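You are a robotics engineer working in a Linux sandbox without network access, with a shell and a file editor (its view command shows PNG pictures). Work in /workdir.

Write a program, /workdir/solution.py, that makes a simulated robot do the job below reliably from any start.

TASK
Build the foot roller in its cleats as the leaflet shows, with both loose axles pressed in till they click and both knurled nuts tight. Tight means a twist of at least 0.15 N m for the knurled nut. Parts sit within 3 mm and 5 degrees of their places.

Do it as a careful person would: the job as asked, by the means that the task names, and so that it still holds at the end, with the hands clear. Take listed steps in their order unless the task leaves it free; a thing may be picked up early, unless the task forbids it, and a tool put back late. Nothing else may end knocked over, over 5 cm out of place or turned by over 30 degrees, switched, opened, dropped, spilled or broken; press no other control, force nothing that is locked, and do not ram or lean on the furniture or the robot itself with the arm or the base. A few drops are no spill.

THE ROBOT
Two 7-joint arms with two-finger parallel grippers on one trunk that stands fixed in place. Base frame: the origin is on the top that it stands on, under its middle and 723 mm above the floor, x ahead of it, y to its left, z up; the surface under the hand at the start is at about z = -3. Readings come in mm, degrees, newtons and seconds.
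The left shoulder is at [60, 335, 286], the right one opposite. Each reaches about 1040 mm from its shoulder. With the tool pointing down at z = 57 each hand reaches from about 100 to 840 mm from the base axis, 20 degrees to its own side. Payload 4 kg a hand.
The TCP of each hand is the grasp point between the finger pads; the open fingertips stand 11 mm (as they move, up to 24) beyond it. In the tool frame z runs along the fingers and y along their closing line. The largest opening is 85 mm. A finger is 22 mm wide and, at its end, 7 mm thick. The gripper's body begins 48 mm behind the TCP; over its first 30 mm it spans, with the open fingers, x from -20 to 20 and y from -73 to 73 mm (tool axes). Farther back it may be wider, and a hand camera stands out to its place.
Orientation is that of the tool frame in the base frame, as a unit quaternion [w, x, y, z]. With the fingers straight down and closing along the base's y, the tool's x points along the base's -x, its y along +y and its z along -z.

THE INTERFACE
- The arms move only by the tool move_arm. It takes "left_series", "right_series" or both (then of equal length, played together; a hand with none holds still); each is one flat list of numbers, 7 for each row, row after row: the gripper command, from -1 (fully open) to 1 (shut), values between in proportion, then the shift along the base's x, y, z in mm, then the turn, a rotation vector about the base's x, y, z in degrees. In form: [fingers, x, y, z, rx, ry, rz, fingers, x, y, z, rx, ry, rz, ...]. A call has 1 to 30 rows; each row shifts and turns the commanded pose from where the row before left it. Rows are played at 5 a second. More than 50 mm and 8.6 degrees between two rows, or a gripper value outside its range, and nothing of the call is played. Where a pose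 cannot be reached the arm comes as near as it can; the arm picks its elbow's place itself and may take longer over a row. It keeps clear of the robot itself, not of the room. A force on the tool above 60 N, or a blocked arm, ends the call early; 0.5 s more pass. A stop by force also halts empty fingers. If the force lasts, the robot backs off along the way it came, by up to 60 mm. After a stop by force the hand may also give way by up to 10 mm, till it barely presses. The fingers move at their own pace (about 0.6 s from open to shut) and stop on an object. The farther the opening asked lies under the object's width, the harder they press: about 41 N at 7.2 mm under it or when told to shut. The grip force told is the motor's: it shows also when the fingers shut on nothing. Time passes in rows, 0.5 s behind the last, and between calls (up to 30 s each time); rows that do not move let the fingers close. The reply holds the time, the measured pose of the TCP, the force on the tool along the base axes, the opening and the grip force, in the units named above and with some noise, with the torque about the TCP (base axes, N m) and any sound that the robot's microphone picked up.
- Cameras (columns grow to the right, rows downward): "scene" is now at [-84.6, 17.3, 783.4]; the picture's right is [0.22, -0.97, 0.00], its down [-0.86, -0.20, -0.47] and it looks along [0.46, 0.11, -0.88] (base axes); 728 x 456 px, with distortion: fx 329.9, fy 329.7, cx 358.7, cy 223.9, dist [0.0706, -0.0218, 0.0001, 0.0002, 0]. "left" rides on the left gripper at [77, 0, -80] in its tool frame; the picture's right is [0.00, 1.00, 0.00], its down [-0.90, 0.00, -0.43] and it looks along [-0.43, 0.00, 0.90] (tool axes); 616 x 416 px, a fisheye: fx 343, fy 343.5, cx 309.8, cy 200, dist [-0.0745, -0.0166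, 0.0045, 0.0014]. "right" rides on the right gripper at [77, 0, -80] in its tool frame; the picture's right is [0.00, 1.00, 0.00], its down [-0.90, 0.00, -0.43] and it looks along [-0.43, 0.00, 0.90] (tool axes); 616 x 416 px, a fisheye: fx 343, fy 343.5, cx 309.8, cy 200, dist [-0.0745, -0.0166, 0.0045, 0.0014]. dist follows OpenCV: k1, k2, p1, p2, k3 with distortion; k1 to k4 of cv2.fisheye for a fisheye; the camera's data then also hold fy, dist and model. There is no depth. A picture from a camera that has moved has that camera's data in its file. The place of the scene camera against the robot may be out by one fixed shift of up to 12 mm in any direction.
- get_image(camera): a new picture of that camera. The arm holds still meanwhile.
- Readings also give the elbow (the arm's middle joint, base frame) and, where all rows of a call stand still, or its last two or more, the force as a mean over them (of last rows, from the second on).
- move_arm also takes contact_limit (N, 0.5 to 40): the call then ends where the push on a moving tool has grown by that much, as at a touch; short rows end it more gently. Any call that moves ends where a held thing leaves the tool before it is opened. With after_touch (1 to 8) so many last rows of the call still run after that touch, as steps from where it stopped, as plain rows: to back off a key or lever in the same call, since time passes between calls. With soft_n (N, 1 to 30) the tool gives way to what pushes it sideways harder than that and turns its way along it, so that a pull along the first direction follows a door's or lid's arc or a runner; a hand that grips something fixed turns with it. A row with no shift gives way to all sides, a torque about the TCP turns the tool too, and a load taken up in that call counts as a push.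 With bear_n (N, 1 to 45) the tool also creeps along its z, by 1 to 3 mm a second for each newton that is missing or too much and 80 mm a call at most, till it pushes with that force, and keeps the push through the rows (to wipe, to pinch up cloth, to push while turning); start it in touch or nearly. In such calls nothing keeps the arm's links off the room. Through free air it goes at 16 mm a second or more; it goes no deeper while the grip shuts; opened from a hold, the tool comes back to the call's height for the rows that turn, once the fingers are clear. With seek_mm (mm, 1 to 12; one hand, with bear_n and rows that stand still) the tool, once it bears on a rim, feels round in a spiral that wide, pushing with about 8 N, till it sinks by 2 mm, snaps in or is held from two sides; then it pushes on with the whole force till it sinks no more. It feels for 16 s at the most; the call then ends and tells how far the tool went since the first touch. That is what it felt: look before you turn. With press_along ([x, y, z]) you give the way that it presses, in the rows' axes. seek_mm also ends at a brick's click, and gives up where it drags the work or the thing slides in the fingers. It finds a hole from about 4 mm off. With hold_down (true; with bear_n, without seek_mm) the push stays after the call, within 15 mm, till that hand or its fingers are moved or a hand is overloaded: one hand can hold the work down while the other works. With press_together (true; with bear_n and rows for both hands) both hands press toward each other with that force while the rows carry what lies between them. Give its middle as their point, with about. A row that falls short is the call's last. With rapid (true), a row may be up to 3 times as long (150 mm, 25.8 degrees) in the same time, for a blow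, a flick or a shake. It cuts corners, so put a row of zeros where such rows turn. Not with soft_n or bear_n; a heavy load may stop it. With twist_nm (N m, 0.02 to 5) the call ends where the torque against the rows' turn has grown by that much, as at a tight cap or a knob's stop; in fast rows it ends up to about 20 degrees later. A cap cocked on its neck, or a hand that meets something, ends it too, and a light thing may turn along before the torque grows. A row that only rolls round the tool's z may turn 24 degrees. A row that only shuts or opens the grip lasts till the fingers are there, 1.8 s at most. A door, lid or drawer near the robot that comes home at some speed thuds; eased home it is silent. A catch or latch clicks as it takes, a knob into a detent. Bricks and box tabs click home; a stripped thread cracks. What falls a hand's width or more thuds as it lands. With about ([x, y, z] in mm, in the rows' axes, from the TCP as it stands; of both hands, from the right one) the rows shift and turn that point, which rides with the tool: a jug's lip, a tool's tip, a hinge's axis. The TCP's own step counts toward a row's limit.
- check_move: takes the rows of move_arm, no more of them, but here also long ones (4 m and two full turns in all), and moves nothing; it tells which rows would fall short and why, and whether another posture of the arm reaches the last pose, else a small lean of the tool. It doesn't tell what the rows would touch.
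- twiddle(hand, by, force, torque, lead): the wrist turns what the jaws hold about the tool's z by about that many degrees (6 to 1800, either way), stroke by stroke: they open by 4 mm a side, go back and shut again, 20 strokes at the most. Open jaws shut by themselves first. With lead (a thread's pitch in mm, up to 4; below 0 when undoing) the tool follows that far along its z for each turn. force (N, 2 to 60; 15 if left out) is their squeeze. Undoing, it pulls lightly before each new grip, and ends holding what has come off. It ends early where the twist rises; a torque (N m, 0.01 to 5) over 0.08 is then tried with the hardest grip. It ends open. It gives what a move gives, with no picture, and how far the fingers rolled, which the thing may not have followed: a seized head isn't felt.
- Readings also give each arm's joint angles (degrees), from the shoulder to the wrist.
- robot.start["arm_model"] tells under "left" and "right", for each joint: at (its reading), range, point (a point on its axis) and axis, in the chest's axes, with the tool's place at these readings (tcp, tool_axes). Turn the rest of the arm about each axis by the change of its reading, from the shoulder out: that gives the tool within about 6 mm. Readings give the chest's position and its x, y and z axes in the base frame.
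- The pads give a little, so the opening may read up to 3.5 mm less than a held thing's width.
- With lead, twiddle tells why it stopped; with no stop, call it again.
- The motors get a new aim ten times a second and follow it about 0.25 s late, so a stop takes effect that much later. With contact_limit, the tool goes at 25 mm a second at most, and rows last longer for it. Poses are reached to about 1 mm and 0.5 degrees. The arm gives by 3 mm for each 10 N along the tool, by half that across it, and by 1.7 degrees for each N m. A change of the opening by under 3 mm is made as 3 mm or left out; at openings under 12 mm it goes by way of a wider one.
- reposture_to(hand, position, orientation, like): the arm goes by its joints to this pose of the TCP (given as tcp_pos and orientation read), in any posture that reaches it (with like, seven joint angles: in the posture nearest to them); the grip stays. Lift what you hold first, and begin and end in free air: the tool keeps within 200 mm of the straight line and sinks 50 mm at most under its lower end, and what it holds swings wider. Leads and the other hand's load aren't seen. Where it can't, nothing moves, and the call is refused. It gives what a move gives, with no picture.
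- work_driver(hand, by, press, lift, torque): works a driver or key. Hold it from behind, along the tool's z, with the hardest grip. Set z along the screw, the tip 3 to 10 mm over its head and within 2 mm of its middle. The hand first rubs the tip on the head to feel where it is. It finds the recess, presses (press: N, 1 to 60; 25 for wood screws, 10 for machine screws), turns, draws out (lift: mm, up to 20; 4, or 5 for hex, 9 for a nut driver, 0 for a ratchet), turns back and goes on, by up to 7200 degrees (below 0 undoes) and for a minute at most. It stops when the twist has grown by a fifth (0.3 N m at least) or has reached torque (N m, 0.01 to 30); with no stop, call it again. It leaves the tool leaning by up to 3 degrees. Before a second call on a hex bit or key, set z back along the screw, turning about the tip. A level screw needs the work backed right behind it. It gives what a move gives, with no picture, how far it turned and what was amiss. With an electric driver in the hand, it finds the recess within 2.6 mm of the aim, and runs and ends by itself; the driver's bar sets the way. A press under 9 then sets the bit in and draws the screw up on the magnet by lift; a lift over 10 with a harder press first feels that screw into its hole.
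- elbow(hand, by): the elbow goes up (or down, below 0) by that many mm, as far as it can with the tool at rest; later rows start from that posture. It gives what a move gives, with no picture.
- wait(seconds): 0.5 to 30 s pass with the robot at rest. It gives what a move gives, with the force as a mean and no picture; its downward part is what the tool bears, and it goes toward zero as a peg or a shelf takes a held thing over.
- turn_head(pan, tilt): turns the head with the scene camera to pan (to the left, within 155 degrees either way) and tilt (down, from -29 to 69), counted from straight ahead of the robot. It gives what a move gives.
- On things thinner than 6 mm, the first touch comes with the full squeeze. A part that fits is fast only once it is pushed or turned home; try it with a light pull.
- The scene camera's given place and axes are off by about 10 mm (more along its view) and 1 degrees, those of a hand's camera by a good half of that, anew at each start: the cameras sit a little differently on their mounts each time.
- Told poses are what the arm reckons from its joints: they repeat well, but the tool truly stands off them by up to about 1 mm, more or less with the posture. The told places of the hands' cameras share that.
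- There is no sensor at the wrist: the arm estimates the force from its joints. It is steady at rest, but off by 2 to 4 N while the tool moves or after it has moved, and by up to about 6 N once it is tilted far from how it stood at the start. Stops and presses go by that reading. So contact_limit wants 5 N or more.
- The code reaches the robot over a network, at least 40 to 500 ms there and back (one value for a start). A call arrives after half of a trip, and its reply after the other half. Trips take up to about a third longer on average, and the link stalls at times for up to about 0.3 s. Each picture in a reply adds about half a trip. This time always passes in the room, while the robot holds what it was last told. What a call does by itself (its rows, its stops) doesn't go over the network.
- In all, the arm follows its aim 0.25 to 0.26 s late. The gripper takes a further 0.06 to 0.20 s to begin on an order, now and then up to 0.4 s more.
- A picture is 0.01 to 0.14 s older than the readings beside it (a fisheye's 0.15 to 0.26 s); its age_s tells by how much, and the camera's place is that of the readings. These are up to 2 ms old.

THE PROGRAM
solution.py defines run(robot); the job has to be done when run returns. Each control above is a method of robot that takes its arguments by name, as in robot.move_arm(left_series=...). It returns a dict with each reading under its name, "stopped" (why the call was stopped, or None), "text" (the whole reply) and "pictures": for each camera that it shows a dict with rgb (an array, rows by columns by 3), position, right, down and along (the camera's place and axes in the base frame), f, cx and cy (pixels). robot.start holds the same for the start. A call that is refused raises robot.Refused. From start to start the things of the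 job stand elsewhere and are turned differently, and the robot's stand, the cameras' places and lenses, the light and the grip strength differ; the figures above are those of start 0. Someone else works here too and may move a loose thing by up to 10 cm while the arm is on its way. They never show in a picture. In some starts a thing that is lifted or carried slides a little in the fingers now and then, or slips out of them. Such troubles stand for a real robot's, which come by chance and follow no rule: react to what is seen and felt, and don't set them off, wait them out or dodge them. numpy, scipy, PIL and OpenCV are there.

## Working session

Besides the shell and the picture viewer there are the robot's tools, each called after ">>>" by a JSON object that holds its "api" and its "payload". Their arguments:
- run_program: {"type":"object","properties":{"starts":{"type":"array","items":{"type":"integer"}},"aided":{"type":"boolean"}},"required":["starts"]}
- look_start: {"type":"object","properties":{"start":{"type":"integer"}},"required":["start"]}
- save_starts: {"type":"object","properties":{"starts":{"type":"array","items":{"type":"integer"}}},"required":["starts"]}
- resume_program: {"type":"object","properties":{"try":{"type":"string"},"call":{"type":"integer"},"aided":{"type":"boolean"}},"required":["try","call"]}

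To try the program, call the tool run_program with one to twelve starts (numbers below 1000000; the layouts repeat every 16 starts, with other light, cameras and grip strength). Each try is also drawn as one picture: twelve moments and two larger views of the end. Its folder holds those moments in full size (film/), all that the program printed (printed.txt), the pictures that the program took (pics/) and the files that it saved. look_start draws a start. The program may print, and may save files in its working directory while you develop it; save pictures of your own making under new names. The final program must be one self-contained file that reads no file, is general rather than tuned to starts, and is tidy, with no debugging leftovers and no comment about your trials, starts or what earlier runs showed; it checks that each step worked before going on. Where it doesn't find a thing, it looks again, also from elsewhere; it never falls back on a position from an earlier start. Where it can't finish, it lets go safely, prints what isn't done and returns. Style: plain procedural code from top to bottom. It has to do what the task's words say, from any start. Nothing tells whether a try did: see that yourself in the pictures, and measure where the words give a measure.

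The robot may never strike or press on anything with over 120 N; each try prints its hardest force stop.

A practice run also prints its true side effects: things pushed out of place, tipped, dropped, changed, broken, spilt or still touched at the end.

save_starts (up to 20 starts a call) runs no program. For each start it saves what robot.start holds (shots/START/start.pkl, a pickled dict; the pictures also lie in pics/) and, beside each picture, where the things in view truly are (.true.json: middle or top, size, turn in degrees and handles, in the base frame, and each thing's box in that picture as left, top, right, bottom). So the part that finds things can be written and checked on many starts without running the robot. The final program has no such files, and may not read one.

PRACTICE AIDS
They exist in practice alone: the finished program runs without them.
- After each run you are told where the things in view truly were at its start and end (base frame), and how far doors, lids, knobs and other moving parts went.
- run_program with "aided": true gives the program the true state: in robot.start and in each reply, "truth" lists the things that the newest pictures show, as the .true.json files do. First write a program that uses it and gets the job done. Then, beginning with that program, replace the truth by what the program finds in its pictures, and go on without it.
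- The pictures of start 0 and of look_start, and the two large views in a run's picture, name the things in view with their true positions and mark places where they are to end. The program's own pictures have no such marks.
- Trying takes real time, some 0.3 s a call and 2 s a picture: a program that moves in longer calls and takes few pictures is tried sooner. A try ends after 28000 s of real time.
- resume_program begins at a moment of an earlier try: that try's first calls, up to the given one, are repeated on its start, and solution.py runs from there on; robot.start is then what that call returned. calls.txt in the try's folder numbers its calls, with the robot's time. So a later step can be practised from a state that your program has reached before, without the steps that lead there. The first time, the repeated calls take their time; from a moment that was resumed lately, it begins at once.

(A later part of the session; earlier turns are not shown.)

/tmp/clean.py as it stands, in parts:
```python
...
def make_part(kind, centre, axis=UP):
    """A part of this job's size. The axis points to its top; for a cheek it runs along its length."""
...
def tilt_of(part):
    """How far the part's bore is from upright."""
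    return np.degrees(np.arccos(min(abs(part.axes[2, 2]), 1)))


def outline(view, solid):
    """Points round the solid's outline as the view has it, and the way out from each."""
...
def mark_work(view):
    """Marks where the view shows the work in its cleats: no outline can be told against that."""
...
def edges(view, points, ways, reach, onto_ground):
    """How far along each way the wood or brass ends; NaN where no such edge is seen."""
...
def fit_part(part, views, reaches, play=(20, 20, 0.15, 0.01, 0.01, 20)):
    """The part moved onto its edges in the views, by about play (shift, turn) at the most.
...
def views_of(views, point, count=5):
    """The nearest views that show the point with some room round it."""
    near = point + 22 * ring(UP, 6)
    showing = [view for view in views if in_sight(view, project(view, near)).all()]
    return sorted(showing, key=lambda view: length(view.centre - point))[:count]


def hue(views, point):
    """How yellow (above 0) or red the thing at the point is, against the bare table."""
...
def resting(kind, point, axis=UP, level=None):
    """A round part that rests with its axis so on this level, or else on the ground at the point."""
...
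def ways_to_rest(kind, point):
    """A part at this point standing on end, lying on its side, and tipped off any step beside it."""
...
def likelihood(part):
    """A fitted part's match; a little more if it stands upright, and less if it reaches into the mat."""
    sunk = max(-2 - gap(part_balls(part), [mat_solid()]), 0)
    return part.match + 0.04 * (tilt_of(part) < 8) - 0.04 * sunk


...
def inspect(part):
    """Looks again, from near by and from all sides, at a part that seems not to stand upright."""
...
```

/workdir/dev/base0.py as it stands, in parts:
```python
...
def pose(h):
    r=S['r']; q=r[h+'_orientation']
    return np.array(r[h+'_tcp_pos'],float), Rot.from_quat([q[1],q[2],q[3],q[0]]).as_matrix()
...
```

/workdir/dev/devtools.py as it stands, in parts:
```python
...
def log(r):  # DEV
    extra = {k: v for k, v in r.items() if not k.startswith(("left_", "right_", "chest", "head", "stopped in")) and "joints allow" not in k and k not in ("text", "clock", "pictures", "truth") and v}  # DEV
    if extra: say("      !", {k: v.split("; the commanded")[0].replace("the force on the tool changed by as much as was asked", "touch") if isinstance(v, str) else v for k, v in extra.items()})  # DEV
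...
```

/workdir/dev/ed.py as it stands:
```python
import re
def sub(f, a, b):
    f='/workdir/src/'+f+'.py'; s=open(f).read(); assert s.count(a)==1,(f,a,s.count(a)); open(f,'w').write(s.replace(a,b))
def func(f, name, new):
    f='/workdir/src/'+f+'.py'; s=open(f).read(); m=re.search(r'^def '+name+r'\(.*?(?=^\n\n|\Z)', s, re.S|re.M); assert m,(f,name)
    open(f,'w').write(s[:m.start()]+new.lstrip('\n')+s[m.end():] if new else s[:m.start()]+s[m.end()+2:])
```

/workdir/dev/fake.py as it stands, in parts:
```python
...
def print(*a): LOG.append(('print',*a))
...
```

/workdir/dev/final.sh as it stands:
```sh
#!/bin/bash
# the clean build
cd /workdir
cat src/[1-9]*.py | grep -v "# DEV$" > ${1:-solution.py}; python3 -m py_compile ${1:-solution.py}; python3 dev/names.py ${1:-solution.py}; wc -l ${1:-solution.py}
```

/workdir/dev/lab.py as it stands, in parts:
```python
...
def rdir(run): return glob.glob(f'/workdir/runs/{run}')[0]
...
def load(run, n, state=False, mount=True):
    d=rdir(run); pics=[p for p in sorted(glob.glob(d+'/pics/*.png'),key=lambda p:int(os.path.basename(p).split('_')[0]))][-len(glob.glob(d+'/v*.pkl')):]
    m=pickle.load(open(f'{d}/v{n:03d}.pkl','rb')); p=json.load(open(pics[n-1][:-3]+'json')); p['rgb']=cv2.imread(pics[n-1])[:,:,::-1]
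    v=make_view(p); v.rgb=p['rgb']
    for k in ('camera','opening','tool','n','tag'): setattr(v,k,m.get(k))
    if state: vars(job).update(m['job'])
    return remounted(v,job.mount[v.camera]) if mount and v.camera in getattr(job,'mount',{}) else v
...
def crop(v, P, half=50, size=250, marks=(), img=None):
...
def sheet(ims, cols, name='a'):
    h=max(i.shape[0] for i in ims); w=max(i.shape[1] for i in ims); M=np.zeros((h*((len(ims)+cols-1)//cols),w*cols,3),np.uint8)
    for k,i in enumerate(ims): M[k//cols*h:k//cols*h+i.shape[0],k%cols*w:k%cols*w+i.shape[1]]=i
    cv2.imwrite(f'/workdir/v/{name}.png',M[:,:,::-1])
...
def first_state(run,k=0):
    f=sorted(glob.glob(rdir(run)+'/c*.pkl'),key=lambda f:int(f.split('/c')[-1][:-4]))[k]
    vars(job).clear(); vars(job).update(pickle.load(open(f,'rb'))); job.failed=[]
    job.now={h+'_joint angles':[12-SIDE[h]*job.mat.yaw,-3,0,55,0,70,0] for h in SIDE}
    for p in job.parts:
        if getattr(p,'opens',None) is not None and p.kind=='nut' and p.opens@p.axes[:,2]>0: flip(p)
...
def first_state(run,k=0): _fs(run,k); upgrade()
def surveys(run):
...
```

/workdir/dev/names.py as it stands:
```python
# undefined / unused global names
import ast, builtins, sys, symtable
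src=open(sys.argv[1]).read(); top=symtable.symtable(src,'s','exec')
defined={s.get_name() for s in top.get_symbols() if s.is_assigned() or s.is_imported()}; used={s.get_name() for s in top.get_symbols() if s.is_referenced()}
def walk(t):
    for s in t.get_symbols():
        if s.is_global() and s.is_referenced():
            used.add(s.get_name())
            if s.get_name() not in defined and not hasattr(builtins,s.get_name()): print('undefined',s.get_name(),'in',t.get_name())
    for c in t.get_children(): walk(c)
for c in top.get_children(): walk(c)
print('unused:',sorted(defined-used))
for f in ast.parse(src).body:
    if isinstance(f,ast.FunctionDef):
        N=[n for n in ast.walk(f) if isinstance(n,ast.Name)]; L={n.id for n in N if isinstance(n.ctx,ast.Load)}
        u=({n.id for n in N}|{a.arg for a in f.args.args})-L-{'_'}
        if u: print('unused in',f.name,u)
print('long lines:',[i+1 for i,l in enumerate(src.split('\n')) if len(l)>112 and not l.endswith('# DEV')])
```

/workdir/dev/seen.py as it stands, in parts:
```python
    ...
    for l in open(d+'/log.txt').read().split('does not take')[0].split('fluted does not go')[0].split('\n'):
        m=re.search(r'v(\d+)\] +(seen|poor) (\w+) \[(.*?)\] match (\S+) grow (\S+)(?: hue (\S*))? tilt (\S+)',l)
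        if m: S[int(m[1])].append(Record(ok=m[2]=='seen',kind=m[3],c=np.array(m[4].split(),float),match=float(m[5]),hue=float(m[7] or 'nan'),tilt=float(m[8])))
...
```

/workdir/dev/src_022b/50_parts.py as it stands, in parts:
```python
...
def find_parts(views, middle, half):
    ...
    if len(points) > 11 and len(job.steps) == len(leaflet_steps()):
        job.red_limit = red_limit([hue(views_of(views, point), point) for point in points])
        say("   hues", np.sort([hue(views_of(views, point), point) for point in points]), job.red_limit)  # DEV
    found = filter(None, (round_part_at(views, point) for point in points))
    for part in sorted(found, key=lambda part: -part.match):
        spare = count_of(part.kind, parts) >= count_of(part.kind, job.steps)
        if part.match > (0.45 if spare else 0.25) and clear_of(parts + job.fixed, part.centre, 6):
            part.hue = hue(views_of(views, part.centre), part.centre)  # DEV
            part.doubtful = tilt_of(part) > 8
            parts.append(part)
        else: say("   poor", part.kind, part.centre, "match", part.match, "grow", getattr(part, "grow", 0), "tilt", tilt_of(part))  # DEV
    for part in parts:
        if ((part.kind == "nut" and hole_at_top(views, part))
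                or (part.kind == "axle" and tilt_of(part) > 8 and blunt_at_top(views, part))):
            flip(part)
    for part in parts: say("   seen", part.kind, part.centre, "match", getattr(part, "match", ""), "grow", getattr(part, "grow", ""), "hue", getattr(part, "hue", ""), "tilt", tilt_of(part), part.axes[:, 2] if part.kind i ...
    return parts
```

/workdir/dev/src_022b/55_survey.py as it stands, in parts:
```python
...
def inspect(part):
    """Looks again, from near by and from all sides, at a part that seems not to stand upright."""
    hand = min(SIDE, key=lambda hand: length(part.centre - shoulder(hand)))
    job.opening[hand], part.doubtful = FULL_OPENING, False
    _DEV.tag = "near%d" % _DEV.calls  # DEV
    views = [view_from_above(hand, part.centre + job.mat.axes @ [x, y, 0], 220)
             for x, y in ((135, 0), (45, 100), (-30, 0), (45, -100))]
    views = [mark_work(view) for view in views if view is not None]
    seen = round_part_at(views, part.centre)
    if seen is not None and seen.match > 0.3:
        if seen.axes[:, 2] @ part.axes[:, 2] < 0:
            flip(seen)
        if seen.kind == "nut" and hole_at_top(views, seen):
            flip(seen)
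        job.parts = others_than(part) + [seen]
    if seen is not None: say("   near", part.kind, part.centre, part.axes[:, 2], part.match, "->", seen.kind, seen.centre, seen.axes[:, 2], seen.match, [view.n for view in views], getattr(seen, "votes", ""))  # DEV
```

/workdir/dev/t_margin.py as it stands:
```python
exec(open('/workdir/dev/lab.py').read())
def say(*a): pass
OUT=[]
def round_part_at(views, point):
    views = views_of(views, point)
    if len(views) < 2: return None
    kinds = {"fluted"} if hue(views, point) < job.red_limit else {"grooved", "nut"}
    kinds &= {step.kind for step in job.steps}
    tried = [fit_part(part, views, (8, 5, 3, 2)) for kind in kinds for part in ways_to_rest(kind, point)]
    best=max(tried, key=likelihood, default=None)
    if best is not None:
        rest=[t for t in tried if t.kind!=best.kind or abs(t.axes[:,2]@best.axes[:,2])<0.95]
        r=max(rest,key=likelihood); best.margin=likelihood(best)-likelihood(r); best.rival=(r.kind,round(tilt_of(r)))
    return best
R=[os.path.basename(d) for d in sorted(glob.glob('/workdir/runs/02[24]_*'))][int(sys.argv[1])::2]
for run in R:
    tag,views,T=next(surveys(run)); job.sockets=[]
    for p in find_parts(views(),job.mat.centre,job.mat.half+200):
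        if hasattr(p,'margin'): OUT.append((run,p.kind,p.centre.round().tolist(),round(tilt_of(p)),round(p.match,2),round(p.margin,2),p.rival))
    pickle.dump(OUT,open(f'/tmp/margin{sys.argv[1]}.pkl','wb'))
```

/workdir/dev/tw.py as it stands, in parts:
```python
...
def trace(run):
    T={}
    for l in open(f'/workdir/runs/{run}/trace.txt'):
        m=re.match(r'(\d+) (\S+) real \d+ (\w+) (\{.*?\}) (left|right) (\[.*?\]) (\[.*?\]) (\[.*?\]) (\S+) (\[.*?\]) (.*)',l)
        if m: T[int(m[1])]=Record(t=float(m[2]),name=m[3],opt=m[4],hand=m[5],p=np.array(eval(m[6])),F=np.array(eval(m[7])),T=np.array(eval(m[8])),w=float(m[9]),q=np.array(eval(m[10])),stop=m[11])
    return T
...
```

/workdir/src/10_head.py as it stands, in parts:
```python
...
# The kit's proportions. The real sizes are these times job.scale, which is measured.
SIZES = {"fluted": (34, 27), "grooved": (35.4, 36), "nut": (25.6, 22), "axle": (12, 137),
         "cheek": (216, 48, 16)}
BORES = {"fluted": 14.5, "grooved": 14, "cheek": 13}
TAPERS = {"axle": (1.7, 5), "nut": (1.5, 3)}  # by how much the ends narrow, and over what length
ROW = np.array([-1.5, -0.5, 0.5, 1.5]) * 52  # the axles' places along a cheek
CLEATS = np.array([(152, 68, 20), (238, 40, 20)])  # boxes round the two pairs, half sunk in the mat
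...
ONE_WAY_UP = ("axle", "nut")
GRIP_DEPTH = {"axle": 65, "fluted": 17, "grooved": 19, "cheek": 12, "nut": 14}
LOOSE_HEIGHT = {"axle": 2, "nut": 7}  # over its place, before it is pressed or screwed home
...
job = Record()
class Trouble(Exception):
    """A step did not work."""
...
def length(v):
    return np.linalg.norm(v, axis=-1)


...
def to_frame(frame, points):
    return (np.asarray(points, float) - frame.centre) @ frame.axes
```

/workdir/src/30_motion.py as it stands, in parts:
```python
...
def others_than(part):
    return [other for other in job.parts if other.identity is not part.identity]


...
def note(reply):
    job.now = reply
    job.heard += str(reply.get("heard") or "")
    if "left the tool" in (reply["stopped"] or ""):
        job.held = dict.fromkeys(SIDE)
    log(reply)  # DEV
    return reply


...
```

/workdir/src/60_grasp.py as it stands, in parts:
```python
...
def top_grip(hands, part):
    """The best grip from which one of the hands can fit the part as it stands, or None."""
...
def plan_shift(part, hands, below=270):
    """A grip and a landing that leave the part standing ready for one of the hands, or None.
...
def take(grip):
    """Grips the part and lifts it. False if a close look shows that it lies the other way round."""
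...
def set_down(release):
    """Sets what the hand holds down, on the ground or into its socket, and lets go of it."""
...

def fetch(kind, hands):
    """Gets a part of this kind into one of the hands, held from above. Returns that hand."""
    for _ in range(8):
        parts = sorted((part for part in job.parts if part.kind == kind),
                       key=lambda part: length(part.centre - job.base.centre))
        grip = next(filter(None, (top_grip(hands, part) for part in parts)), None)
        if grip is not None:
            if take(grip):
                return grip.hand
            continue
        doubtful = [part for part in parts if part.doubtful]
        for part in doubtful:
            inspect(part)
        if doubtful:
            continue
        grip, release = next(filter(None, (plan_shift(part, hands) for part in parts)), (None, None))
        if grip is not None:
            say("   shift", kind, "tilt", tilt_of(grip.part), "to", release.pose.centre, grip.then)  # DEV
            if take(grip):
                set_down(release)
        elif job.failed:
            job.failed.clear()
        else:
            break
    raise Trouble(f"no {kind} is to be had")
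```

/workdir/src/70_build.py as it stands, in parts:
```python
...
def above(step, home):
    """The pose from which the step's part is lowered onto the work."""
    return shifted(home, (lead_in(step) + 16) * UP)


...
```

```bash
cd /workdir && cat > /tmp/x.py <<'E'
exec(open('/workdir/dev/t_margin.py').read().split('R=[')[0])
for d in sorted(glob.glob('/workdir/runs/02[24]_*'))[int(sys.argv[1])::2]:
    run=os.path.basename(d)
    for l in open(d+'/log.txt'):
        if '  near ' in l:
            A=re.findall(r'\[([^\]]*)\]',l); c=np.array(A[1].split(),float); N=[int(x) for x in A[5].split(',')]
            V=[mark_work(load(run,n,state=True)) for n in N]; p=round_part_at(V,c)
            print(run[4:],l.split()[4],p.kind,len(V),round(tilt_of(p)),round(p.match,2),round(p.margin,2),p.rival,'hue',round(hue(views_of(V,c),c)-job.red_limit,2))
E
(python3 /tmp/x.py 0 & python3 /tmp/x.py 1; wait) | sort -k2,2 -k7,7n | awk '{c[$2]++; if (c[$2]<=9 || $2=="nut" || ($NF<0.07 && $NF>-0.07)) print}'
```

```text
start68 fluted fluted 4 90 0.6 0.19 ('fluted', 90) hue -0.13
start33 fluted fluted 4 90 0.64 0.22 ('fluted', 90) hue -0.12
start30 fluted fluted 4 26 0.62 0.24 ('fluted', 0) hue -0.1
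start61 fluted fluted 4 26 0.65 0.24 ('fluted', 46) hue -0.07
start29 fluted fluted 4 36 0.62 0.26 ('fluted', 0) hue -0.06
start31 fluted fluted 4 26 0.61 0.26 ('fluted', 0) hue -0.18
start62 fluted fluted 4 26 0.6 0.27 ('fluted', 46) hue -0.14
start29 fluted fluted 4 36 0.62 0.28 ('fluted', 0) hue -0.06
start64 fluted fluted 4 26 0.69 0.28 ('fluted', 0) hue -0.09
start68 grooved grooved 4 26 0.68 0.27 ('grooved', 90) hue 0.09
start64 grooved grooved 4 26 0.73 0.37 ('grooved', 90) hue 0.1
start69 grooved grooved 4 26 0.81 0.44 ('grooved', 90) hue 0.09
start25 grooved grooved 4 90 0.86 0.45 ('grooved', 56) hue 0.1
start25 grooved grooved 3 90 0.87 0.47 ('nut', 90) hue 0.1
start62 grooved grooved 4 90 0.7 0.47 ('grooved', 0) hue 0.09
start33 grooved grooved 4 90 0.79 0.52 ('grooved', 0) hue 0.09
start70 grooved grooved 3 90 0.9 0.53 ('grooved', 0) hue 0.13
start18 grooved grooved 4 90 0.82 0.54 ('grooved', 0) hue 0.05
start30 nut nut 4 90 0.47 0.05 ('nut', 56) hue 0.3
start26 nut nut 4 90 0.47 0.07 ('nut', 90) hue 0.15
start34 nut nut 4 90 0.54 0.07 ('nut', 0) hue 0.39
start62 nut nut 4 90 0.5 0.07 ('nut', 90) hue 0.31
start64 nut nut 4 90 0.44 0.07 ('nut', 0) hue 0.27
start26 nut nut 4 90 0.51 0.09 ('nut', 90) hue 0.17
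start33 nut nut 4 90 0.54 0.12 ('nut', 46) hue 0.21
start62 nut nut 4 90 0.65 0.12 ('nut', 0) hue 0.32
start32 nut nut 4 90 0.65 0.13 ('nut', 0) hue 0.36
start26 nut nut 4 90 0.49 0.14 ('nut', 90) hue 0.16
start65 nut nut 4 90 0.6 0.14 ('nut', 90) hue 0.28
start62 nut nut 4 90 0.59 0.19 ('nut', 90) hue 0.31
start29 nut nut 4 36 0.78 0.2 ('nut', 0) hue 0.32
start61 nut nut 4 36 0.8 0.27 ('nut', 56) hue 0.24
```

```bash
cd /workdir && cat > /tmp/x.py <<'E'
exec(open('/workdir/dev/t_margin.py').read().split('R=[')[0])
ims=[]
for run in ('022_start34','024_start64','022_start32','024_start65'):
    for l in open(rdir(run)+'/log.txt'):
        if '  near nut' in l:
            A=re.findall(r'\[([^\]]*)\]',l); c=np.array(A[1].split(),float); N=[int(x) for x in A[5].split(',')]
            V=[mark_work(load(run,n,state=True)) for n in N]; p=round_part_at(V,c)
            V.append(mark_work(load(run,N[-1]+1)))
            for v in V:
                P,W=outline(v,p); e=edges(v,P,W,2,True); ok=~np.isnan(e)
                ims.append(crop(v,p.centre,25*343/length(v.centre-p.centre),256,[(P,(0,255,255)),(P[ok]+e[ok,None]*W[ok],(255,0,0))]))
            break
sheet(ims,5)
E
python3 /tmp/x.py
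```

```text
(no output)
```

View /workdir/v/a.png

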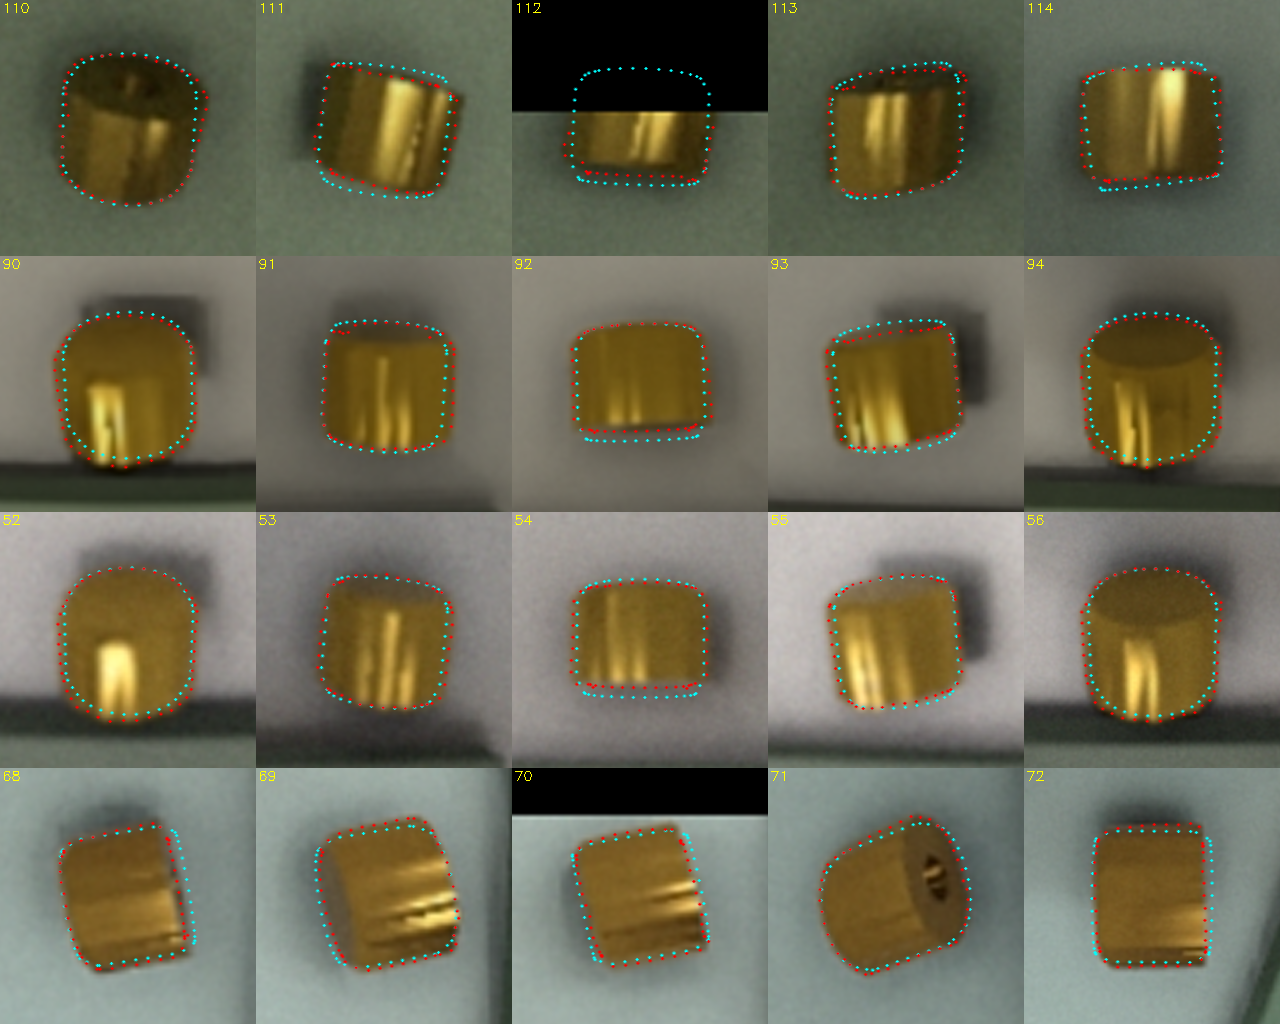

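```bash
cd /workdir && python3 - <<'E'
import glob,json
n=0
for s in range(16):
    T=[t for f in glob.glob(f'shots/{s}/pics/*.true.json') for t in json.load(open(f))['things']]
    N=[t for t in T if 'nut' in t['name']]; C=[t for t in T if 'cheek' in t['name']]
    if N: print(s,[(t['size'],t['centre'][2],t.get('tilt')) for t in N],C and (C[0]['size'],C[0]['centre'][2]))
E
cat > dev/t_nut6.py <<'E'
exec(open('/workdir/dev/t_margin.py').read().split('R=[')[0])
CASES=[]
for d in sorted(glob.glob('/workdir/runs/02[24]_*')):
    run=os.path.basename(d)
    for l in open(d+'/log.txt'):
        if '  near nut' in l:
            A=re.findall(r'\[([^\]]*)\]',l); c=np.array(A[1].split(),float); N=[int(x) for x in A[5].split(',')]
            V=[mark_work(load(run,n,state=True)) for n in N]; CASES.append((dict(vars(job)),V,round_part_at(V,c)))
for D,H,T in [(25.6,22,(1.5,3)),(26.5,20,(0,0)),(26.5,20,(0.7,1)),(26.5,20,(1.5,2)),(27,20,(1,1)),(26,20,(1,1)),(26.5,21,(1,1)),(26.5,19,(1,1)),(27,19,(1,1)),(27.5,20,(1,1))]:
    SIZES['nut']=(D,H); TAPERS['nut']=T; M=[]
    for st,V,p in CASES:
        vars(job).update(st); q=fit_part(resting('nut',p.centre,p.axes[:,2]),V,(5,3,2)); M.append((q.match,q.grow))
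    M=np.array(M); print(D,H,T,M.mean(0),M[:,0])
E
python3 dev/t_nut6.py
```

```text
25.6 22 (1.5, 3) [0.54 0.05] [0.46 0.49 0.47 0.44 0.63 0.57 0.49 0.72 0.74 0.65 0.57 0.42 0.42 0.46]
26.5 20 (0, 0) [ 0.78 -0.19] [0.88 0.89 0.73 0.84 0.69 0.73 0.74 0.87 0.83 0.77 0.83 0.86 0.49 0.79]
26.5 20 (0.7, 1) [ 0.84 -0.02] [0.9  0.85 0.82 0.91 0.77 0.86 0.75 0.96 0.85 0.79 0.97 0.99 0.61 0.8 ]
26.5 20 (1.5, 2) [0.86 0.18] [0.95 0.91 0.83 0.94 0.78 0.88 0.75 0.95 0.87 0.78 0.85 0.96 0.67 0.87]
27 20 (1, 1) [ 0.88 -0.13] [0.94 0.96 0.86 0.94 0.77 0.92 0.86 0.87 0.9  0.81 0.94 0.97 0.63 0.87]
26 20 (1, 1) [0.83 0.19] [0.89 0.87 0.76 0.92 0.77 0.81 0.74 0.97 0.85 0.74 0.9  0.94 0.6  0.8 ]
26.5 21 (1, 1) [ 0.78 -0.22] [0.84 0.81 0.7  0.81 0.78 0.77 0.72 0.81 0.85 0.8  0.84 0.93 0.54 0.74]
26.5 19 (1, 1) [0.86 0.28] [0.95 0.9  0.82 0.92 0.73 0.82 0.86 0.97 0.91 0.77 0.95 0.97 0.58 0.83]
27 19 (1, 1) [0.86 0.12] [0.89 0.89 0.87 0.93 0.71 0.9  0.86 0.95 0.89 0.79 0.89 0.97 0.62 0.83]
27.5 20 (1, 1) [ 0.87 -0.29] [0.94 0.91 0.86 0.91 0.71 0.93 0.84 0.86 0.89 0.82 0.98 0.98 0.67 0.81]
```

```bash
cd /workdir && cat > dev/t_size.py <<'E'
exec(open('/workdir/dev/t_margin.py').read().split('R=[')[0])
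kind=sys.argv[1]; SETS={'near':[],'survey':[]}
for d in sorted(glob.glob('/workdir/runs/02[24]_*')):
    run=os.path.basename(d)
    for l in open(d+'/log.txt'):
        if '  near '+kind in l and len(SETS['near'])<14:
            A=re.findall(r'\[([^\]]*)\]',l); c=np.array(A[3].split(),float); ax=np.array(A[4].split(),float); N=[int(x) for x in A[5].split(',')]
            V=[mark_work(load(run,n,state=True)) for n in N]; SETS['near'].append((dict(vars(job)),V,make_part(kind,c,ax)))
            if kind!='nut': break
for d in sorted(glob.glob('/workdir/runs/024_*'))[:9]:
    run=os.path.basename(d); tag,views,T=next(surveys(run)); V=[mark_work(v) for v in views()]
    for p in [p for p in job.parts if p.kind==kind and tilt_of(p)<8][::1 if kind=='nut' else 4][:2]: SETS['survey'].append((dict(vars(job)),views_of(V,p.centre),p))
    del V
for D,H,T in eval(sys.argv[2]):
    SIZES[kind]=(D,H); TAPERS[kind]=T; o=[]
    for name,C in SETS.items():
        M=[]
        for st,V,p in C:
            vars(job).update(st); lev=p.centre[2]-p.half@[np.sin(np.radians(tilt_of(p))),np.cos(np.radians(tilt_of(p)))]
            lev=min((job.table,job.mat.centre[2]),key=lambda z:abs(z-lev))
            q=fit_part(resting(kind,p.centre,p.axes[:,2],lev),V,(5,3,2)); M.append((q.match,q.grow))
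        M=np.array(M); o+=[name,M.mean(0),M[:,0].min().round(2)]
    print(kind,D,H,T,*o,flush=True)
E
python3 dev/t_size.py nut "[(25.6,22,(1.5,3)),(27,20,(1,1)),(26.5,20,(1,1)),(26.7,19.6,(1,1.5)),(27,20,(1.5,2)),(27,20,(0,0))]" > /tmp/s0.txt & python3 dev/t_size.py fluted "[(34,27,(0,0)),(34,27,(1,1)),(34,27,(2,2)),(34,27,(2,5)),(34,27,(3,8)),(35,27,(2,2)),(35,27,(2,5)),(35,27,(3,8)),(36,27,(3,5)),(36,27,(4,8))]" > /tmp/s1.txt; wait; cat /tmp/s0.txt /tmp/s1.txt
```

```text
nut 25.6 22 (1.5, 3) near [0.54 0.05] 0.42 survey [0.72 0.06] 0.59
nut 27 20 (1, 1) near [ 0.88 -0.12] 0.63 survey [ 0.75 -0.64] 0.58
nut 26.5 20 (1, 1) near [0.85 0.03] 0.57 survey [ 0.75 -0.42] 0.57
nut 26.7 19.6 (1, 1.5) near [0.88 0.1 ] 0.66 survey [ 0.74 -0.39] 0.56
nut 27 20 (1.5, 2) near [0.85 0.02] 0.62 survey [ 0.72 -0.45] 0.58
nut 27 20 (0, 0) near [ 0.81 -0.35] 0.56 survey [ 0.74 -0.82] 0.57
fluted 34 27 (0, 0) near [ 0.65 -0.15] 0.55 survey [ 0.55 -0.27] 0.5
fluted 34 27 (1, 1) near [0.79 0.04] 0.71 survey [ 0.6  -0.15] 0.52
fluted 34 27 (2, 2) near [0.82 0.26] 0.68 survey [ 0.65 -0.01] 0.5
fluted 34 27 (2, 5) near [0.8  0.47] 0.69 survey [0.66 0.37] 0.59
fluted 34 27 (3, 8) near [0.62 0.72] 0.48 survey [0.59 0.73] 0.47
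fluted 35 27 (2, 2) near [ 0.84 -0.07] 0.67 survey [ 0.59 -0.41] 0.5
fluted 35 27 (2, 5) near [0.83 0.18] 0.7 survey [0.6  0.01] 0.51
fluted 35 27 (3, 8) near [0.66 0.47] 0.46 survey [0.53 0.49] 0.44
fluted 36 27 (3, 5) near [0.72 0.03] 0.49 survey [ 0.45 -0.24] 0.38
fluted 36 27 (4, 8) near [0.56 0.34] 0.4 survey [0.4  0.32] 0.31
```

```bash
cd /workdir && python3 dev/t_size.py grooved "[(35.4,36,(0,0)),(35.4,36,(1,1)),(35.4,36,(2,2)),(35.4,36,(2,3)),(36,36,(2,2)),(36,36,(2,4)),(36,36,(3,3)),(35,36,(1,2))]" > /tmp/s0.txt & python3 dev/t_size.py fluted "[(34,27,(2,3)),(34,27,(1.5,3)),(34,27,(3,3)),(34,27,(3,2)),(34,27,(1.5,4)),(34.5,27,(2,3))]" > /tmp/s1.txt; wait; cat /tmp/s0.txt /tmp/s1.txt; cat dev/t_seen.py
```

```text
grooved 35.4 36 (0, 0) near [ 0.86 -0.71] 0.68 survey [0.67 0.07] 0.54
grooved 35.4 36 (1, 1) near [ 0.9  -0.49] 0.71 survey [0.76 0.16] 0.67
grooved 35.4 36 (2, 2) near [ 0.84 -0.24] 0.69 survey [0.81 0.3 ] 0.71
grooved 35.4 36 (2, 3) near [ 0.81 -0.2 ] 0.65 survey [0.83 0.44] 0.72
grooved 36 36 (2, 2) near [ 0.8  -0.43] 0.63 survey [0.78 0.05] 0.65
grooved 36 36 (2, 4) near [ 0.75 -0.36] 0.62 survey [0.78 0.33] 0.7
grooved 36 36 (3, 3) near [ 0.69 -0.19] 0.59 survey [0.77 0.22] 0.68
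grooved 35 36 (1, 2) near [ 0.89 -0.32] 0.71 survey [0.83 0.43] 0.75
fluted 34 27 (2, 3) near [0.83 0.37] 0.71 survey [0.65 0.14] 0.53
fluted 34 27 (1.5, 3) near [0.84 0.29] 0.75 survey [0.66 0.12] 0.58
fluted 34 27 (3, 3) near [0.82 0.46] 0.7 survey [0.65 0.16] 0.55
fluted 34 27 (3, 2) near [0.83 0.33] 0.68 survey [ 0.65 -0.01] 0.5
fluted 34 27 (1.5, 4) near [0.83 0.33] 0.71 survey [0.68 0.21] 0.56
fluted 34.5 27 (2, 3) near [0.85 0.21] 0.61 survey [ 0.63 -0.05] 0.51
# offline regression of find_parts on recorded surveys
exec(open('/workdir/dev/lab.py').read())
LOG=[]
def say(*a): LOG.append(a)
for run in (sys.argv[2:] or RUNS)[int(sys.argv[1]) if sys.argv[1]!='a' else 0::1 if sys.argv[1]=='a' else 2]:
    for k,(tag,V,T) in enumerate(surveys(run)):
        if k>3 and run!='020_start13': break
        LOG.clear(); t0=time.time(); P=find_parts(V(),job.mat.centre,job.mat.half+200); out=[]
        for p in P: p.match=getattr(p,'match',1)
        out+=[f'CHEEK tilt {tilt_of(p):.1f}' for p in P if p.kind=='cheek' and tilt_of(p)>0.01]
        for a in LOG:
            if 0: h=a[1]; out.append(f'split {np.sum(h<a[2])}/{np.sum(h>a[2])} gap {h[h>a[2]].min()-h[h<a[2]].max():.2f}')
        for kind in SIZES:
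            n=sum(p.kind==kind for p in P); m=sum(s.kind==kind for s in job.steps)
            if n!=m: out.append(f'COUNT {kind} {n}/{m}')
        for t in T:
            kk=[w for w in t['name'].split() if w in SIZES]; b=to_frame(job.base,t['centre'])
            if not kk or (abs(b[1])<5 and abs(b[0])<90) or not P: continue
            kk=kk[0]; p=min(P,key=lambda p:length(p.centre-t['centre'])); e=length(p.centre-t['centre']); p.checked=e<25
            if e>3 or p.kind!=kk or abs(tilt_of(p)-min(t['tilt'],180-t['tilt']))>8: out.append(f"{kk}@{b.round()} tilt {t['tilt']}: "+(f'{p.kind} e={e:.0f} m={p.match:.2f} tilt={tilt_of(p):.0f}' if e<25 else 'missed'))
        for p in P:
            if (p.match<0.4 and p.kind!='axle') or (8<tilt_of(p)<80 and not getattr(p,'checked',0)) or (p.kind=='nut' and (tilt_of(p)>8 or p.axes[2,2]<0)): out.append(f'({p.kind}@{to_frame(job.base,p.centre).round()} m={p.match:.2f} t={angle_between(p.axes[:,2],UP):.0f} y={heading(p.axes[:,2]):.0f})')
        if out: print(run[4:],tag,'; '.join(out).replace('. ',' ').replace('  ',' '),flush=True)
```

```bash
cd /workdir && cp /tmp/margin0.pkl /tmp/old0.pkl; cp /tmp/margin1.pkl /tmp/old1.pkl; python3 - <<'E'
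exec(open('dev/ed.py').read())
sub('10_head','"nut": (25.6, 22)','"nut": (26.7, 20)')
sub('10_head','''TAPERS = {"axle": (1.7, 5), "nut": (1.5, 3)}  # by how much the ends narrow, and over what length
''','''# By how much the ends of the round parts narrow, and over what length.
TAPERS = {"fluted": (1.5, 3), "grooved": (1, 1.5), "nut": (1, 1), "axle": (1.7, 5)}
''')
sub('10_head','"cheek": 12, "nut": 14}','"cheek": 12, "nut": 12}')
E
(timeout 570 python3 dev/t_margin.py 0 & timeout 570 python3 dev/t_margin.py 1; wait); cat > /tmp/y.py <<'E'
import pickle,numpy as np,collections
O=pickle.load(open('/tmp/margin0.pkl','rb'))+pickle.load(open('/tmp/margin1.pkl','rb'))
P=pickle.load(open('/tmp/old0.pkl','rb'))+pickle.load(open('/tmp/old1.pkl','rb'))
print(len({o[0] for o in O}),len(O),len(P),collections.Counter(o[1] for o in O))
for o in O:
    p=min((p for p in P if p[0]==o[0]),key=lambda p:np.linalg.norm(np.subtract(p[2],o[2])))
    if p[1]!=o[1] or p[3]!=o[3] or np.linalg.norm(np.subtract(p[2],o[2]))>3: print('DIFF',p[:4],'->',o[1:4],float(o[4]),float(o[5]))
for k in ('fluted','grooved','nut'):
  for up in (1,0):
    U=sorted((o for o in O if o[1]==k and (o[3]<8)==up),key=lambda o:o[5])
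    print(k,up,len(U),np.percentile([o[5] for o in U],[1,5,10,25,50]).round(2),np.percentile([o[4] for o in U],[1,5,10,25,50]).round(2))
    for o in U[:3]: print('   ',o[0],o[2],o[3],float(o[4]),float(o[5]),o[6])
E
python3 /tmp/y.py
```

```text
24 384 383 Counter({'fluted': 192, 'grooved': 144, 'nut': 48})
DIFF ('022_start29', 'nut', [162.0, 626.0, 16.0], 46) -> ('nut', [161.0, 627.0, 14.0], 26) 0.83 0.1
DIFF ('022_start29', 'fluted', [493.0, 529.0, 20.0], 36) -> ('fluted', [493.0, 529.0, 19.0], 26) 0.77 0.19
DIFF ('022_start31', 'fluted', [612.0, 470.0, 11.0], 36) -> ('fluted', [613.0, 470.0, 10.0], 26) 0.78 0.2
DIFF ('024_start29', 'nut', [162.0, 627.0, 15.0], 46) -> ('nut', [161.0, 627.0, 14.0], 26) 0.81 0.15
DIFF ('024_start29', 'fluted', [493.0, 529.0, 20.0], 36) -> ('fluted', [494.0, 529.0, 18.0], 26) 0.76 0.16
DIFF ('024_start61', 'nut', [163.0, 627.0, 16.0], 46) -> ('nut', [163.0, 627.0, 15.0], 36) 0.83 0.11
DIFF ('024_start69', 'grooved', [188.0, 15.0, 15.0], 0) -> ('grooved', [196.0, -26.0, 14.0], 90) 0.75 0.37
DIFF ('024_start69', 'fluted', [184.0, 553.0, 10.0], 0) -> ('fluted', [185.0, 553.0, 13.0], 90) 0.7 0.04
DIFF ('024_start69', 'grooved', [332.0, -284.0, 20.0], 26) -> ('grooved', [332.0, -283.0, 21.0], 36) 0.65 0.19
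DIFF ('022_start30', 'nut', [521.0, -304.0, 11.0], 0) -> ('nut', [520.0, -303.0, 13.0], 90) 0.85 0.6
DIFF ('024_start64', 'nut', [483.0, -267.0, 11.0], 36) -> ('nut', [483.0, -269.0, 8.0], 90) 0.82 0.32
fluted 1 165 [0.04 0.15 0.19 0.24 0.31] [0.49 0.55 0.57 0.61 0.65]
    022_start23 [327.0, 455.0, 10.0] 0 0.5 0.02 ('fluted', 26)
    024_start69 [321.0, 554.0, 11.0] 0 0.55 0.03 ('fluted', 26)
    024_start29 [414.0, 644.0, 12.0] 0 0.45 0.04 ('fluted', 90)
fluted 0 27 [0.07 0.15 0.18 0.22 0.27] [0.7  0.71 0.73 0.74 0.77]
    024_start69 [185.0, 553.0, 13.0] 90 0.7 0.04 ('fluted', 0)
    022_start25 [584.0, 459.0, 9.0] 90 0.75 0.15 ('fluted', 90)
    024_start29 [494.0, 529.0, 18.0] 26 0.76 0.16 ('fluted', 46)
grooved 1 118 [0.19 0.28 0.31 0.35 0.4 ] [0.55 0.64 0.66 0.71 0.74]
    022_start33 [293.0, -320.0, 31.0] 0 0.54 0.18 ('grooved', 90)
    024_start69 [456.0, -285.0, 15.0] 0 0.54 0.18 ('grooved', 90)
    024_start69 [187.0, 15.0, 15.0] 0 0.66 0.23 ('nut', 0)
grooved 0 26 [0.12 0.17 0.21 0.36 0.44] [0.57 0.6  0.64 0.75 0.82]
    024_start64 [354.0, -309.0, 19.0] 26 0.64 0.11 ('grooved', 46)
    022_start23 [233.0, -424.0, 14.0] 90 0.57 0.16 ('grooved', 0)
    024_start69 [332.0, -283.0, 21.0] 36 0.65 0.19 ('grooved', 90)
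nut 1 36 [0.15 0.2  0.22 0.31 0.4 ] [0.62 0.65 0.67 0.72 0.78]
    022_start23 [450.0, -343.0, 7.0] 0 0.67 0.15 ('nut', 90)
    022_start28 [481.0, -267.0, 21.0] 0 0.75 0.16 ('nut', 90)
    024_start63 [406.0, -271.0, 13.0] 0 0.67 0.21 ('nut', 90)
nut 0 12 [0.08 0.09 0.1  0.14 0.32] [0.73 0.77 0.81 0.82 0.83]
    024_start65 [226.0, 481.0, 12.0] 90 0.72 0.08 ('nut', 0)
    022_start29 [161.0, 627.0, 14.0] 26 0.83 0.1 ('nut', 56)
    024_start61 [163.0, 627.0, 15.0] 36 0.83 0.11 ('nut', 90)
```

```bash
cd /workdir && python3 - <<'E'
exec(open('dev/ed.py').read())
func('50_parts','round_part_at','''
def round_part_at(views, point):
    """The roller or nut that best explains the views at this place, however it lies; or None.

    It is "doubtful" unless it clearly stands upright.
    """
    views = views_of(views, point)
    kinds = {"fluted"} if hue(views, point) < job.red_limit else {"grooved", "nut"}
    kinds &= {step.kind for step in job.steps}
    if len(views) < 2 or not kinds:
        return None
    tried = [fit_part(part, views, (8, 5, 3, 2)) for kind in kinds for part in ways_to_rest(kind, point)]
    best = max(tried, key=likelihood)
    best.doubtful = any(tilt_of(part) > 8 and likelihood(part) > likelihood(best) - 0.16 for part in tried)
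    return best
''')
sub('50_parts','''            part.doubtful = tilt_of(part) > 8
''','')
sub('55_survey','at a part that seems not to stand upright.','at a part that may not stand upright.')
sub('55_survey','''        job.parts = others_than(part) + [seen]
''','''        seen.doubtful = False
        job.parts = others_than(part) + [seen]
''')
func('60_grasp','fetch','''
def fetch(kind, hands):
    """Gets a part of this kind into one of the hands, held from above. Returns that hand."""
    for _ in range(12):
        parts = sorted((part for part in job.parts if part.kind == kind),
                       key=lambda part: length(part.centre - job.base.centre))
        grip = next(filter(None, (top_grip(hands, part) for part in parts)), None)
        doubtful = [part for part in (parts if grip is None else [grip.part]) if part.doubtful]
        for part in doubtful:
            inspect(part)
        if doubtful:
            continue
        if grip is not None:
            if take(grip):
                return grip.hand
            continue
        grip, release = next(filter(None, (plan_shift(part, hands) for part in parts)), (None, None))
        if grip is not None:
            say("   shift", kind, "tilt", tilt_of(grip.part), "to", release.pose.centre, grip.then)  # DEV
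            if take(grip):
                set_down(release)
        elif job.failed:
            job.failed.clear()
        else:
            break
    raise Trouble(f"no {kind} is to be had")
''')
E
tail -c 200 src/60_grasp.py; python3 - <<'E'
import re,glob,numpy as np
for d in sorted(glob.glob('/workdir/runs/02[24]_start*')):
    L=open(d+'/log.txt').read().split('\n')
    for i,l in enumerate(L):
        if 'did not get' in l:
            h=[x for x in L[:i] if 'hover' in x][-1]; c=np.array(re.findall(r'\[([^\]]*)\]',h)[1].split(),float); k=h.split()[5]
            def S(lines):
                o=[]
                for x in lines:
                    if '  seen ' in x: o.append((x.split()[4],np.array(re.findall(r'\[([^\]]*)\]',x)[1].split(),float)))
                    elif o: break
                return o
            new=[q for kk,q in S(L[i:]) if min(np.linalg.norm(q-p) for _,p in S(L[i::-1]))>5]
            print(d[-11:],L[i-1].split(']',1)[1][:50].strip() if 'hover' not in L[i-1] else '',c.round(),'new:',[(q.round(),round(np.linalg.norm(q-c))) for q in new])
E
```

```text
# DEV
            if take(grip):
                set_down(release)
        elif job.failed:
            job.failed.clear()
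        else:
            break
    raise Trouble(f"no {kind} is to be had")
022_start33  [320. 291.  26.] new: [(array([286., 237.,  26.]), 64)]
022_start34  [ 306. -334.   24.] new: [(array([ 217., -327.,   24.]), 90)]
024_start60  [345. 417.  24.] new: [(array([417., 425.,  24.]), 72)]
024_start63  [422. 408.  17.] new: [(array([479., 390.,  17.]), 60)]
024_start65  [373. 378.  26.] new: [(array([439., 420.,  26.]), 78)]
024_start67  [279. 350.  17.] new: [(array([247., 289.,  17.]), 69)]
```

```bash
cd /workdir && dev/final.sh /tmp/clean.py; (timeout 560 python3 dev/t_mc.py 21 nut:moved:25 nut:frame:10 > /tmp/m0.txt 2>&1 &  timeout 560 python3 dev/t_mc.py 22 nut:path:25 nut:frame:10 > /tmp/m1.txt 2>&1; wait); cat /tmp/m0.txt /tmp/m1.txt | cut -c1-250; cat dev/mkparts.py dev/t_hover.py | head -40
```

```text
unused: ['run']
long lines: []
1836 /tmp/clean.py
nut:moved:25 {0: 7, 1: 9, 2: 9} 15
nut:frame:10 {1: 6, 2: 4} 23
nut:path:25 {2: 8, 0: 7, 1: 10} 22
nut:frame:10 {2: 6, 1: 4} 21
exec(open('/workdir/dev/lab.py').read())
def say(*a): pass
for run in RUNS[int(sys.argv[1])::2]:
    tag,V,T=next(surveys(run)); job.parts=find_parts(V(),job.mat.centre,job.mat.half+200); pickle.dump(job.parts,open(f'/workdir/dev/parts/{run}.pkl','wb'))
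import glob,re,sys,numpy as np
from collections import defaultdict
np.set_printoptions(precision=2,suppress=True,linewidth=200)
H=defaultdict(list)
for f in sum((glob.glob(f'runs/{a}*/log.txt') for a in sys.argv[1:]),[]):
    for l in open(f).read().split('does not take')[0].split('fluted does not go')[0].split('\n'):
        m=re.search(r'v(\d+)\].*hover \w+ (\w+) .* moved \[(.*?)\] match (\S+) grow (\S+)',l)
        if m:
            d=np.linalg.norm(np.array(m[3].split(),float)); H[m[2]].append((float(m[4]),d,float(m[5])))
            if float(m[4])<0.38 or d>3: print(f[5:-8],m[1],m[2],m[4],round(d,1),m[5],end=' | ')
print()
for k,v in H.items(): v=np.array(v); print(k,len(v),np.percentile(v[:,0],[2,10,50,90]),np.percentile(v[:,1],[50,90,98]),np.percentile(v[:,2],[2,50,98]))
```

```bash
cd /workdir && cat > dev/slips.py <<'E'
exec(open('/workdir/dev/lab.py').read())
for d in sorted(sum((glob.glob(f'/workdir/runs/{a}_start*') for a in sys.argv[1:]),[])):
    run=os.path.basename(d); L=open(d+'/log.txt').read().split('\n'); TR=open(d+'/trace.txt').read().split('\n'); first_state(run)
    def S(lines):
        o=[]
        for x in lines:
            if '  seen ' in x: o.append((x.split()[4],np.array(re.findall(r'\[([^\]]*)\]',x)[1].split(),float),float(re.search(r'tilt (\S+)',x)[1])))
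            elif o: break
        return o
    for i,l in enumerate(L):
        if 'TROUBLE' in l and ('left the tool' in l or 'slipped' in l):
            H=[x for x in L[:i] if ' held [' in x]; h=[x for x in L[:i] if 'hover' in x or 'blind' in x][-1]; k=h.split()[5 if 'hover' in h else 4]
            c=max(int(t.split()[0]) for t in TR[:int(l.split()[1][1:])] if 'left the tool' in t); t=TR[c-1]; p=np.array(eval(re.search(r'\[[^\]]*\]',t)[0])); 
            ch=int(H[-1].split()[1][1:]); p0=np.array(eval(re.search(r'\[[^\]]*\]',TR[ch-1])[0]))
            new=[(to_frame(job.base,q)[:2].round(),round(tl),round(length(q[:2]-p[:2]))) for kk,q,tl in S(L[i:]) if kk==k and min(length(q-r) for _,r,_ in S(L[i::-1]))>5]
            print(run.replace('_start','.'),k,'lift#',len(H),'after',round(float(t.split()[1])-float(TR[ch-1].split()[1])),'s gone',round(length(p-p0)),'at',to_frame(job.base,p).round(),'->',*[f'{a} t{b} rolled {c}' for a,b,c in new])
E
python3 dev/slips.py 020 021 022 024 | tr -s ' '
```

```text
020.11 fluted lift# 13 after 4 s gone 53 at [ 64. 230. 70.] -> [ 76. 202.] t0 rolled 31
020.11 fluted lift# 53 after 2 s gone 56 at [ 36. 202. 77.] ->
020.12 fluted lift# 3 after 4 s gone 152 at [ 102. -158. 155.] -> [ 90. -133.] t0 rolled 27
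020.12 grooved lift# 14 after 5 s gone 344 at [ 85. -40. 182.] -> [ -89. -129.] t0 rolled 195 [ 87. -44.] t0 rolled 4 [-89. 107.] t75 rolled 228
020.12 grooved lift# 17 after 3 s gone 87 at [ 69. -113. 84.] -> [ 73. -89.] t0 rolled 24
020.13 fluted lift# 13 after 16 s gone 117 at [-33. 330. 71.] -> [-29. 329.] t0 rolled 4
020.13 nut lift# 22 after 6 s gone 305 at [153. -94. 170.] -> [ 97. -39.] t88 rolled 78
020.13 nut lift# 24 after 7 s gone 147 at [ 13. 253. 110.] -> [ 9. 255.] t0 rolled 4
020.13 nut lift# 25 after 6 s gone 101 at [ -4. 257. 98.] -> [ 6. 259.] t0 rolled 10
020.14 grooved lift# 13 after 6 s gone 272 at [ 37. -231. 296.] -> [ 37. -238.] t0 rolled 7
020.14 nut lift# 28 after 5 s gone 78 at [ 6. 250. 55.] -> [-14. 287.] t12 rolled 43
020.5 fluted lift# 6 after 5 s gone 310 at [ 44. 40. 162.] -> [44. 50.] t0 rolled 10
020.5 fluted lift# 10 after 4 s gone 183 at [165. 272. 149.] -> [163. 294.] t0 rolled 23
020.5 cheek lift# 22 after 4 s gone 177 at [ 38. 68. 189.] -> [37. 68.] t2 rolled 1
021.10 fluted lift# 8 after 6 s gone 234 at [ 70. 187. 127.] -> [ 72. 198.] t0 rolled 11
021.10 grooved lift# 18 after 13 s gone 123 at [ -76. -128. 72.] -> [ -84. -133.] t0 rolled 9
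021.10 nut lift# 27 after 5 s gone 114 at [110. 221. 128.] -> [ 47. 221.] t90 rolled 64
021.11 axle lift# 2 after 6 s gone 301 at [ -11. -471. 311.] -> [ 64. -536.] t90 rolled 99
021.11 fluted lift# 8 after 4 s gone 55 at [ 85. 243. 80.] ->
021.11 fluted lift# 18 after 2 s gone 56 at [-26. 329. 76.] -> [ -7. 319.] t90 rolled 21
021.11 grooved lift# 23 after 5 s gone 82 at [ -52. -194. 108.] -> [ -67. -197.] t0 rolled 15
021.11 nut lift# 30 after 6 s gone 127 at [162. 246. 111.] -> [153. 233.] t0 rolled 16
021.18 fluted lift# 6 after 1 s gone 55 at [156. 182. 80.] ->
021.18 grooved lift# 16 after 7 s gone 318 at [ 44. -222. 221.] -> [ 33. -196.] t90 rolled 28
021.5 nut lift# 21 after 2 s gone 55 at [ 231. -330. 65.] -> [ 237. -336.] t0 rolled 9
021.6 grooved lift# 16 after 5 s gone 82 at [ -89. -408. 61.] -> [ -81. -515.] t90 rolled 107
022.18 grooved lift# 15 after 5 s gone 216 at [ -23. -163. 161.] -> [ -2. -171.] t90 rolled 22
022.18 grooved lift# 19 after 8 s gone 321 at [ 129. -160. 265.] -> [ 137. -176.] t0 rolled 17
022.23 cheek lift# 19 after 6 s gone 299 at [ 54. 138. 309.] -> [ 54. 139.] t0 rolled 0
022.26 fluted lift# 6 after 2 s gone 55 at [147. 208. 80.] ->
022.26 grooved lift# 15 after 3 s gone 91 at [ -57. -283. 104.] -> [ -81. -302.] t0 rolled 30
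022.26 nut lift# 26 after 10 s gone 414 at [-50. 71. 283.] -> [-59. 88.] t90 rolled 19
022.31 grooved lift# 15 after 4 s gone 195 at [ 91. -265. 156.] -> [ 90. -280.] t0 rolled 15
022.33 fluted lift# 3 after 8 s gone 315 at [ 47. -57. 247.] -> [ 92. -77.] t0 rolled 50
022.34 grooved lift# 15 after 11 s gone 429 at [ 92. -306. 291.] -> [ 55. -246.] t90 rolled 71
022.34 grooved lift# 16 after 12 s gone 58 at [ 57. -223. 72.] -> [ 43. -244.] t0 rolled 25
022.34 nut lift# 23 after 5 s gone 113 at [ 77. 154. 118.] -> [ 62. 188.] t90 rolled 37
024.62 fluted lift# 7 after 4 s gone 190 at [ 67. 158. 130.] -> [ 65. 184.] t0 rolled 26
024.62 grooved lift# 19 after 5 s gone 62 at [ 127. -485. 65.] -> [ 193. -523.] t90 rolled 77
024.64 fluted lift# 8 after 6 s gone 159 at [ 12. 281. 103.] -> [ 6. 292.] t0 rolled 12
024.69 fluted lift# 3 after 4 s gone 75 at [ 69. -81. 98.] ->
024.69 grooved lift# 19 after 9 s gone 83 at [ -20. -411. 72.] -> [ -23. -422.] t0 rolled 11
024.70 fluted lift# 9 after 4 s gone 118 at [-28. 313. 88.] -> [-35. 321.] t0 rolled 11
```

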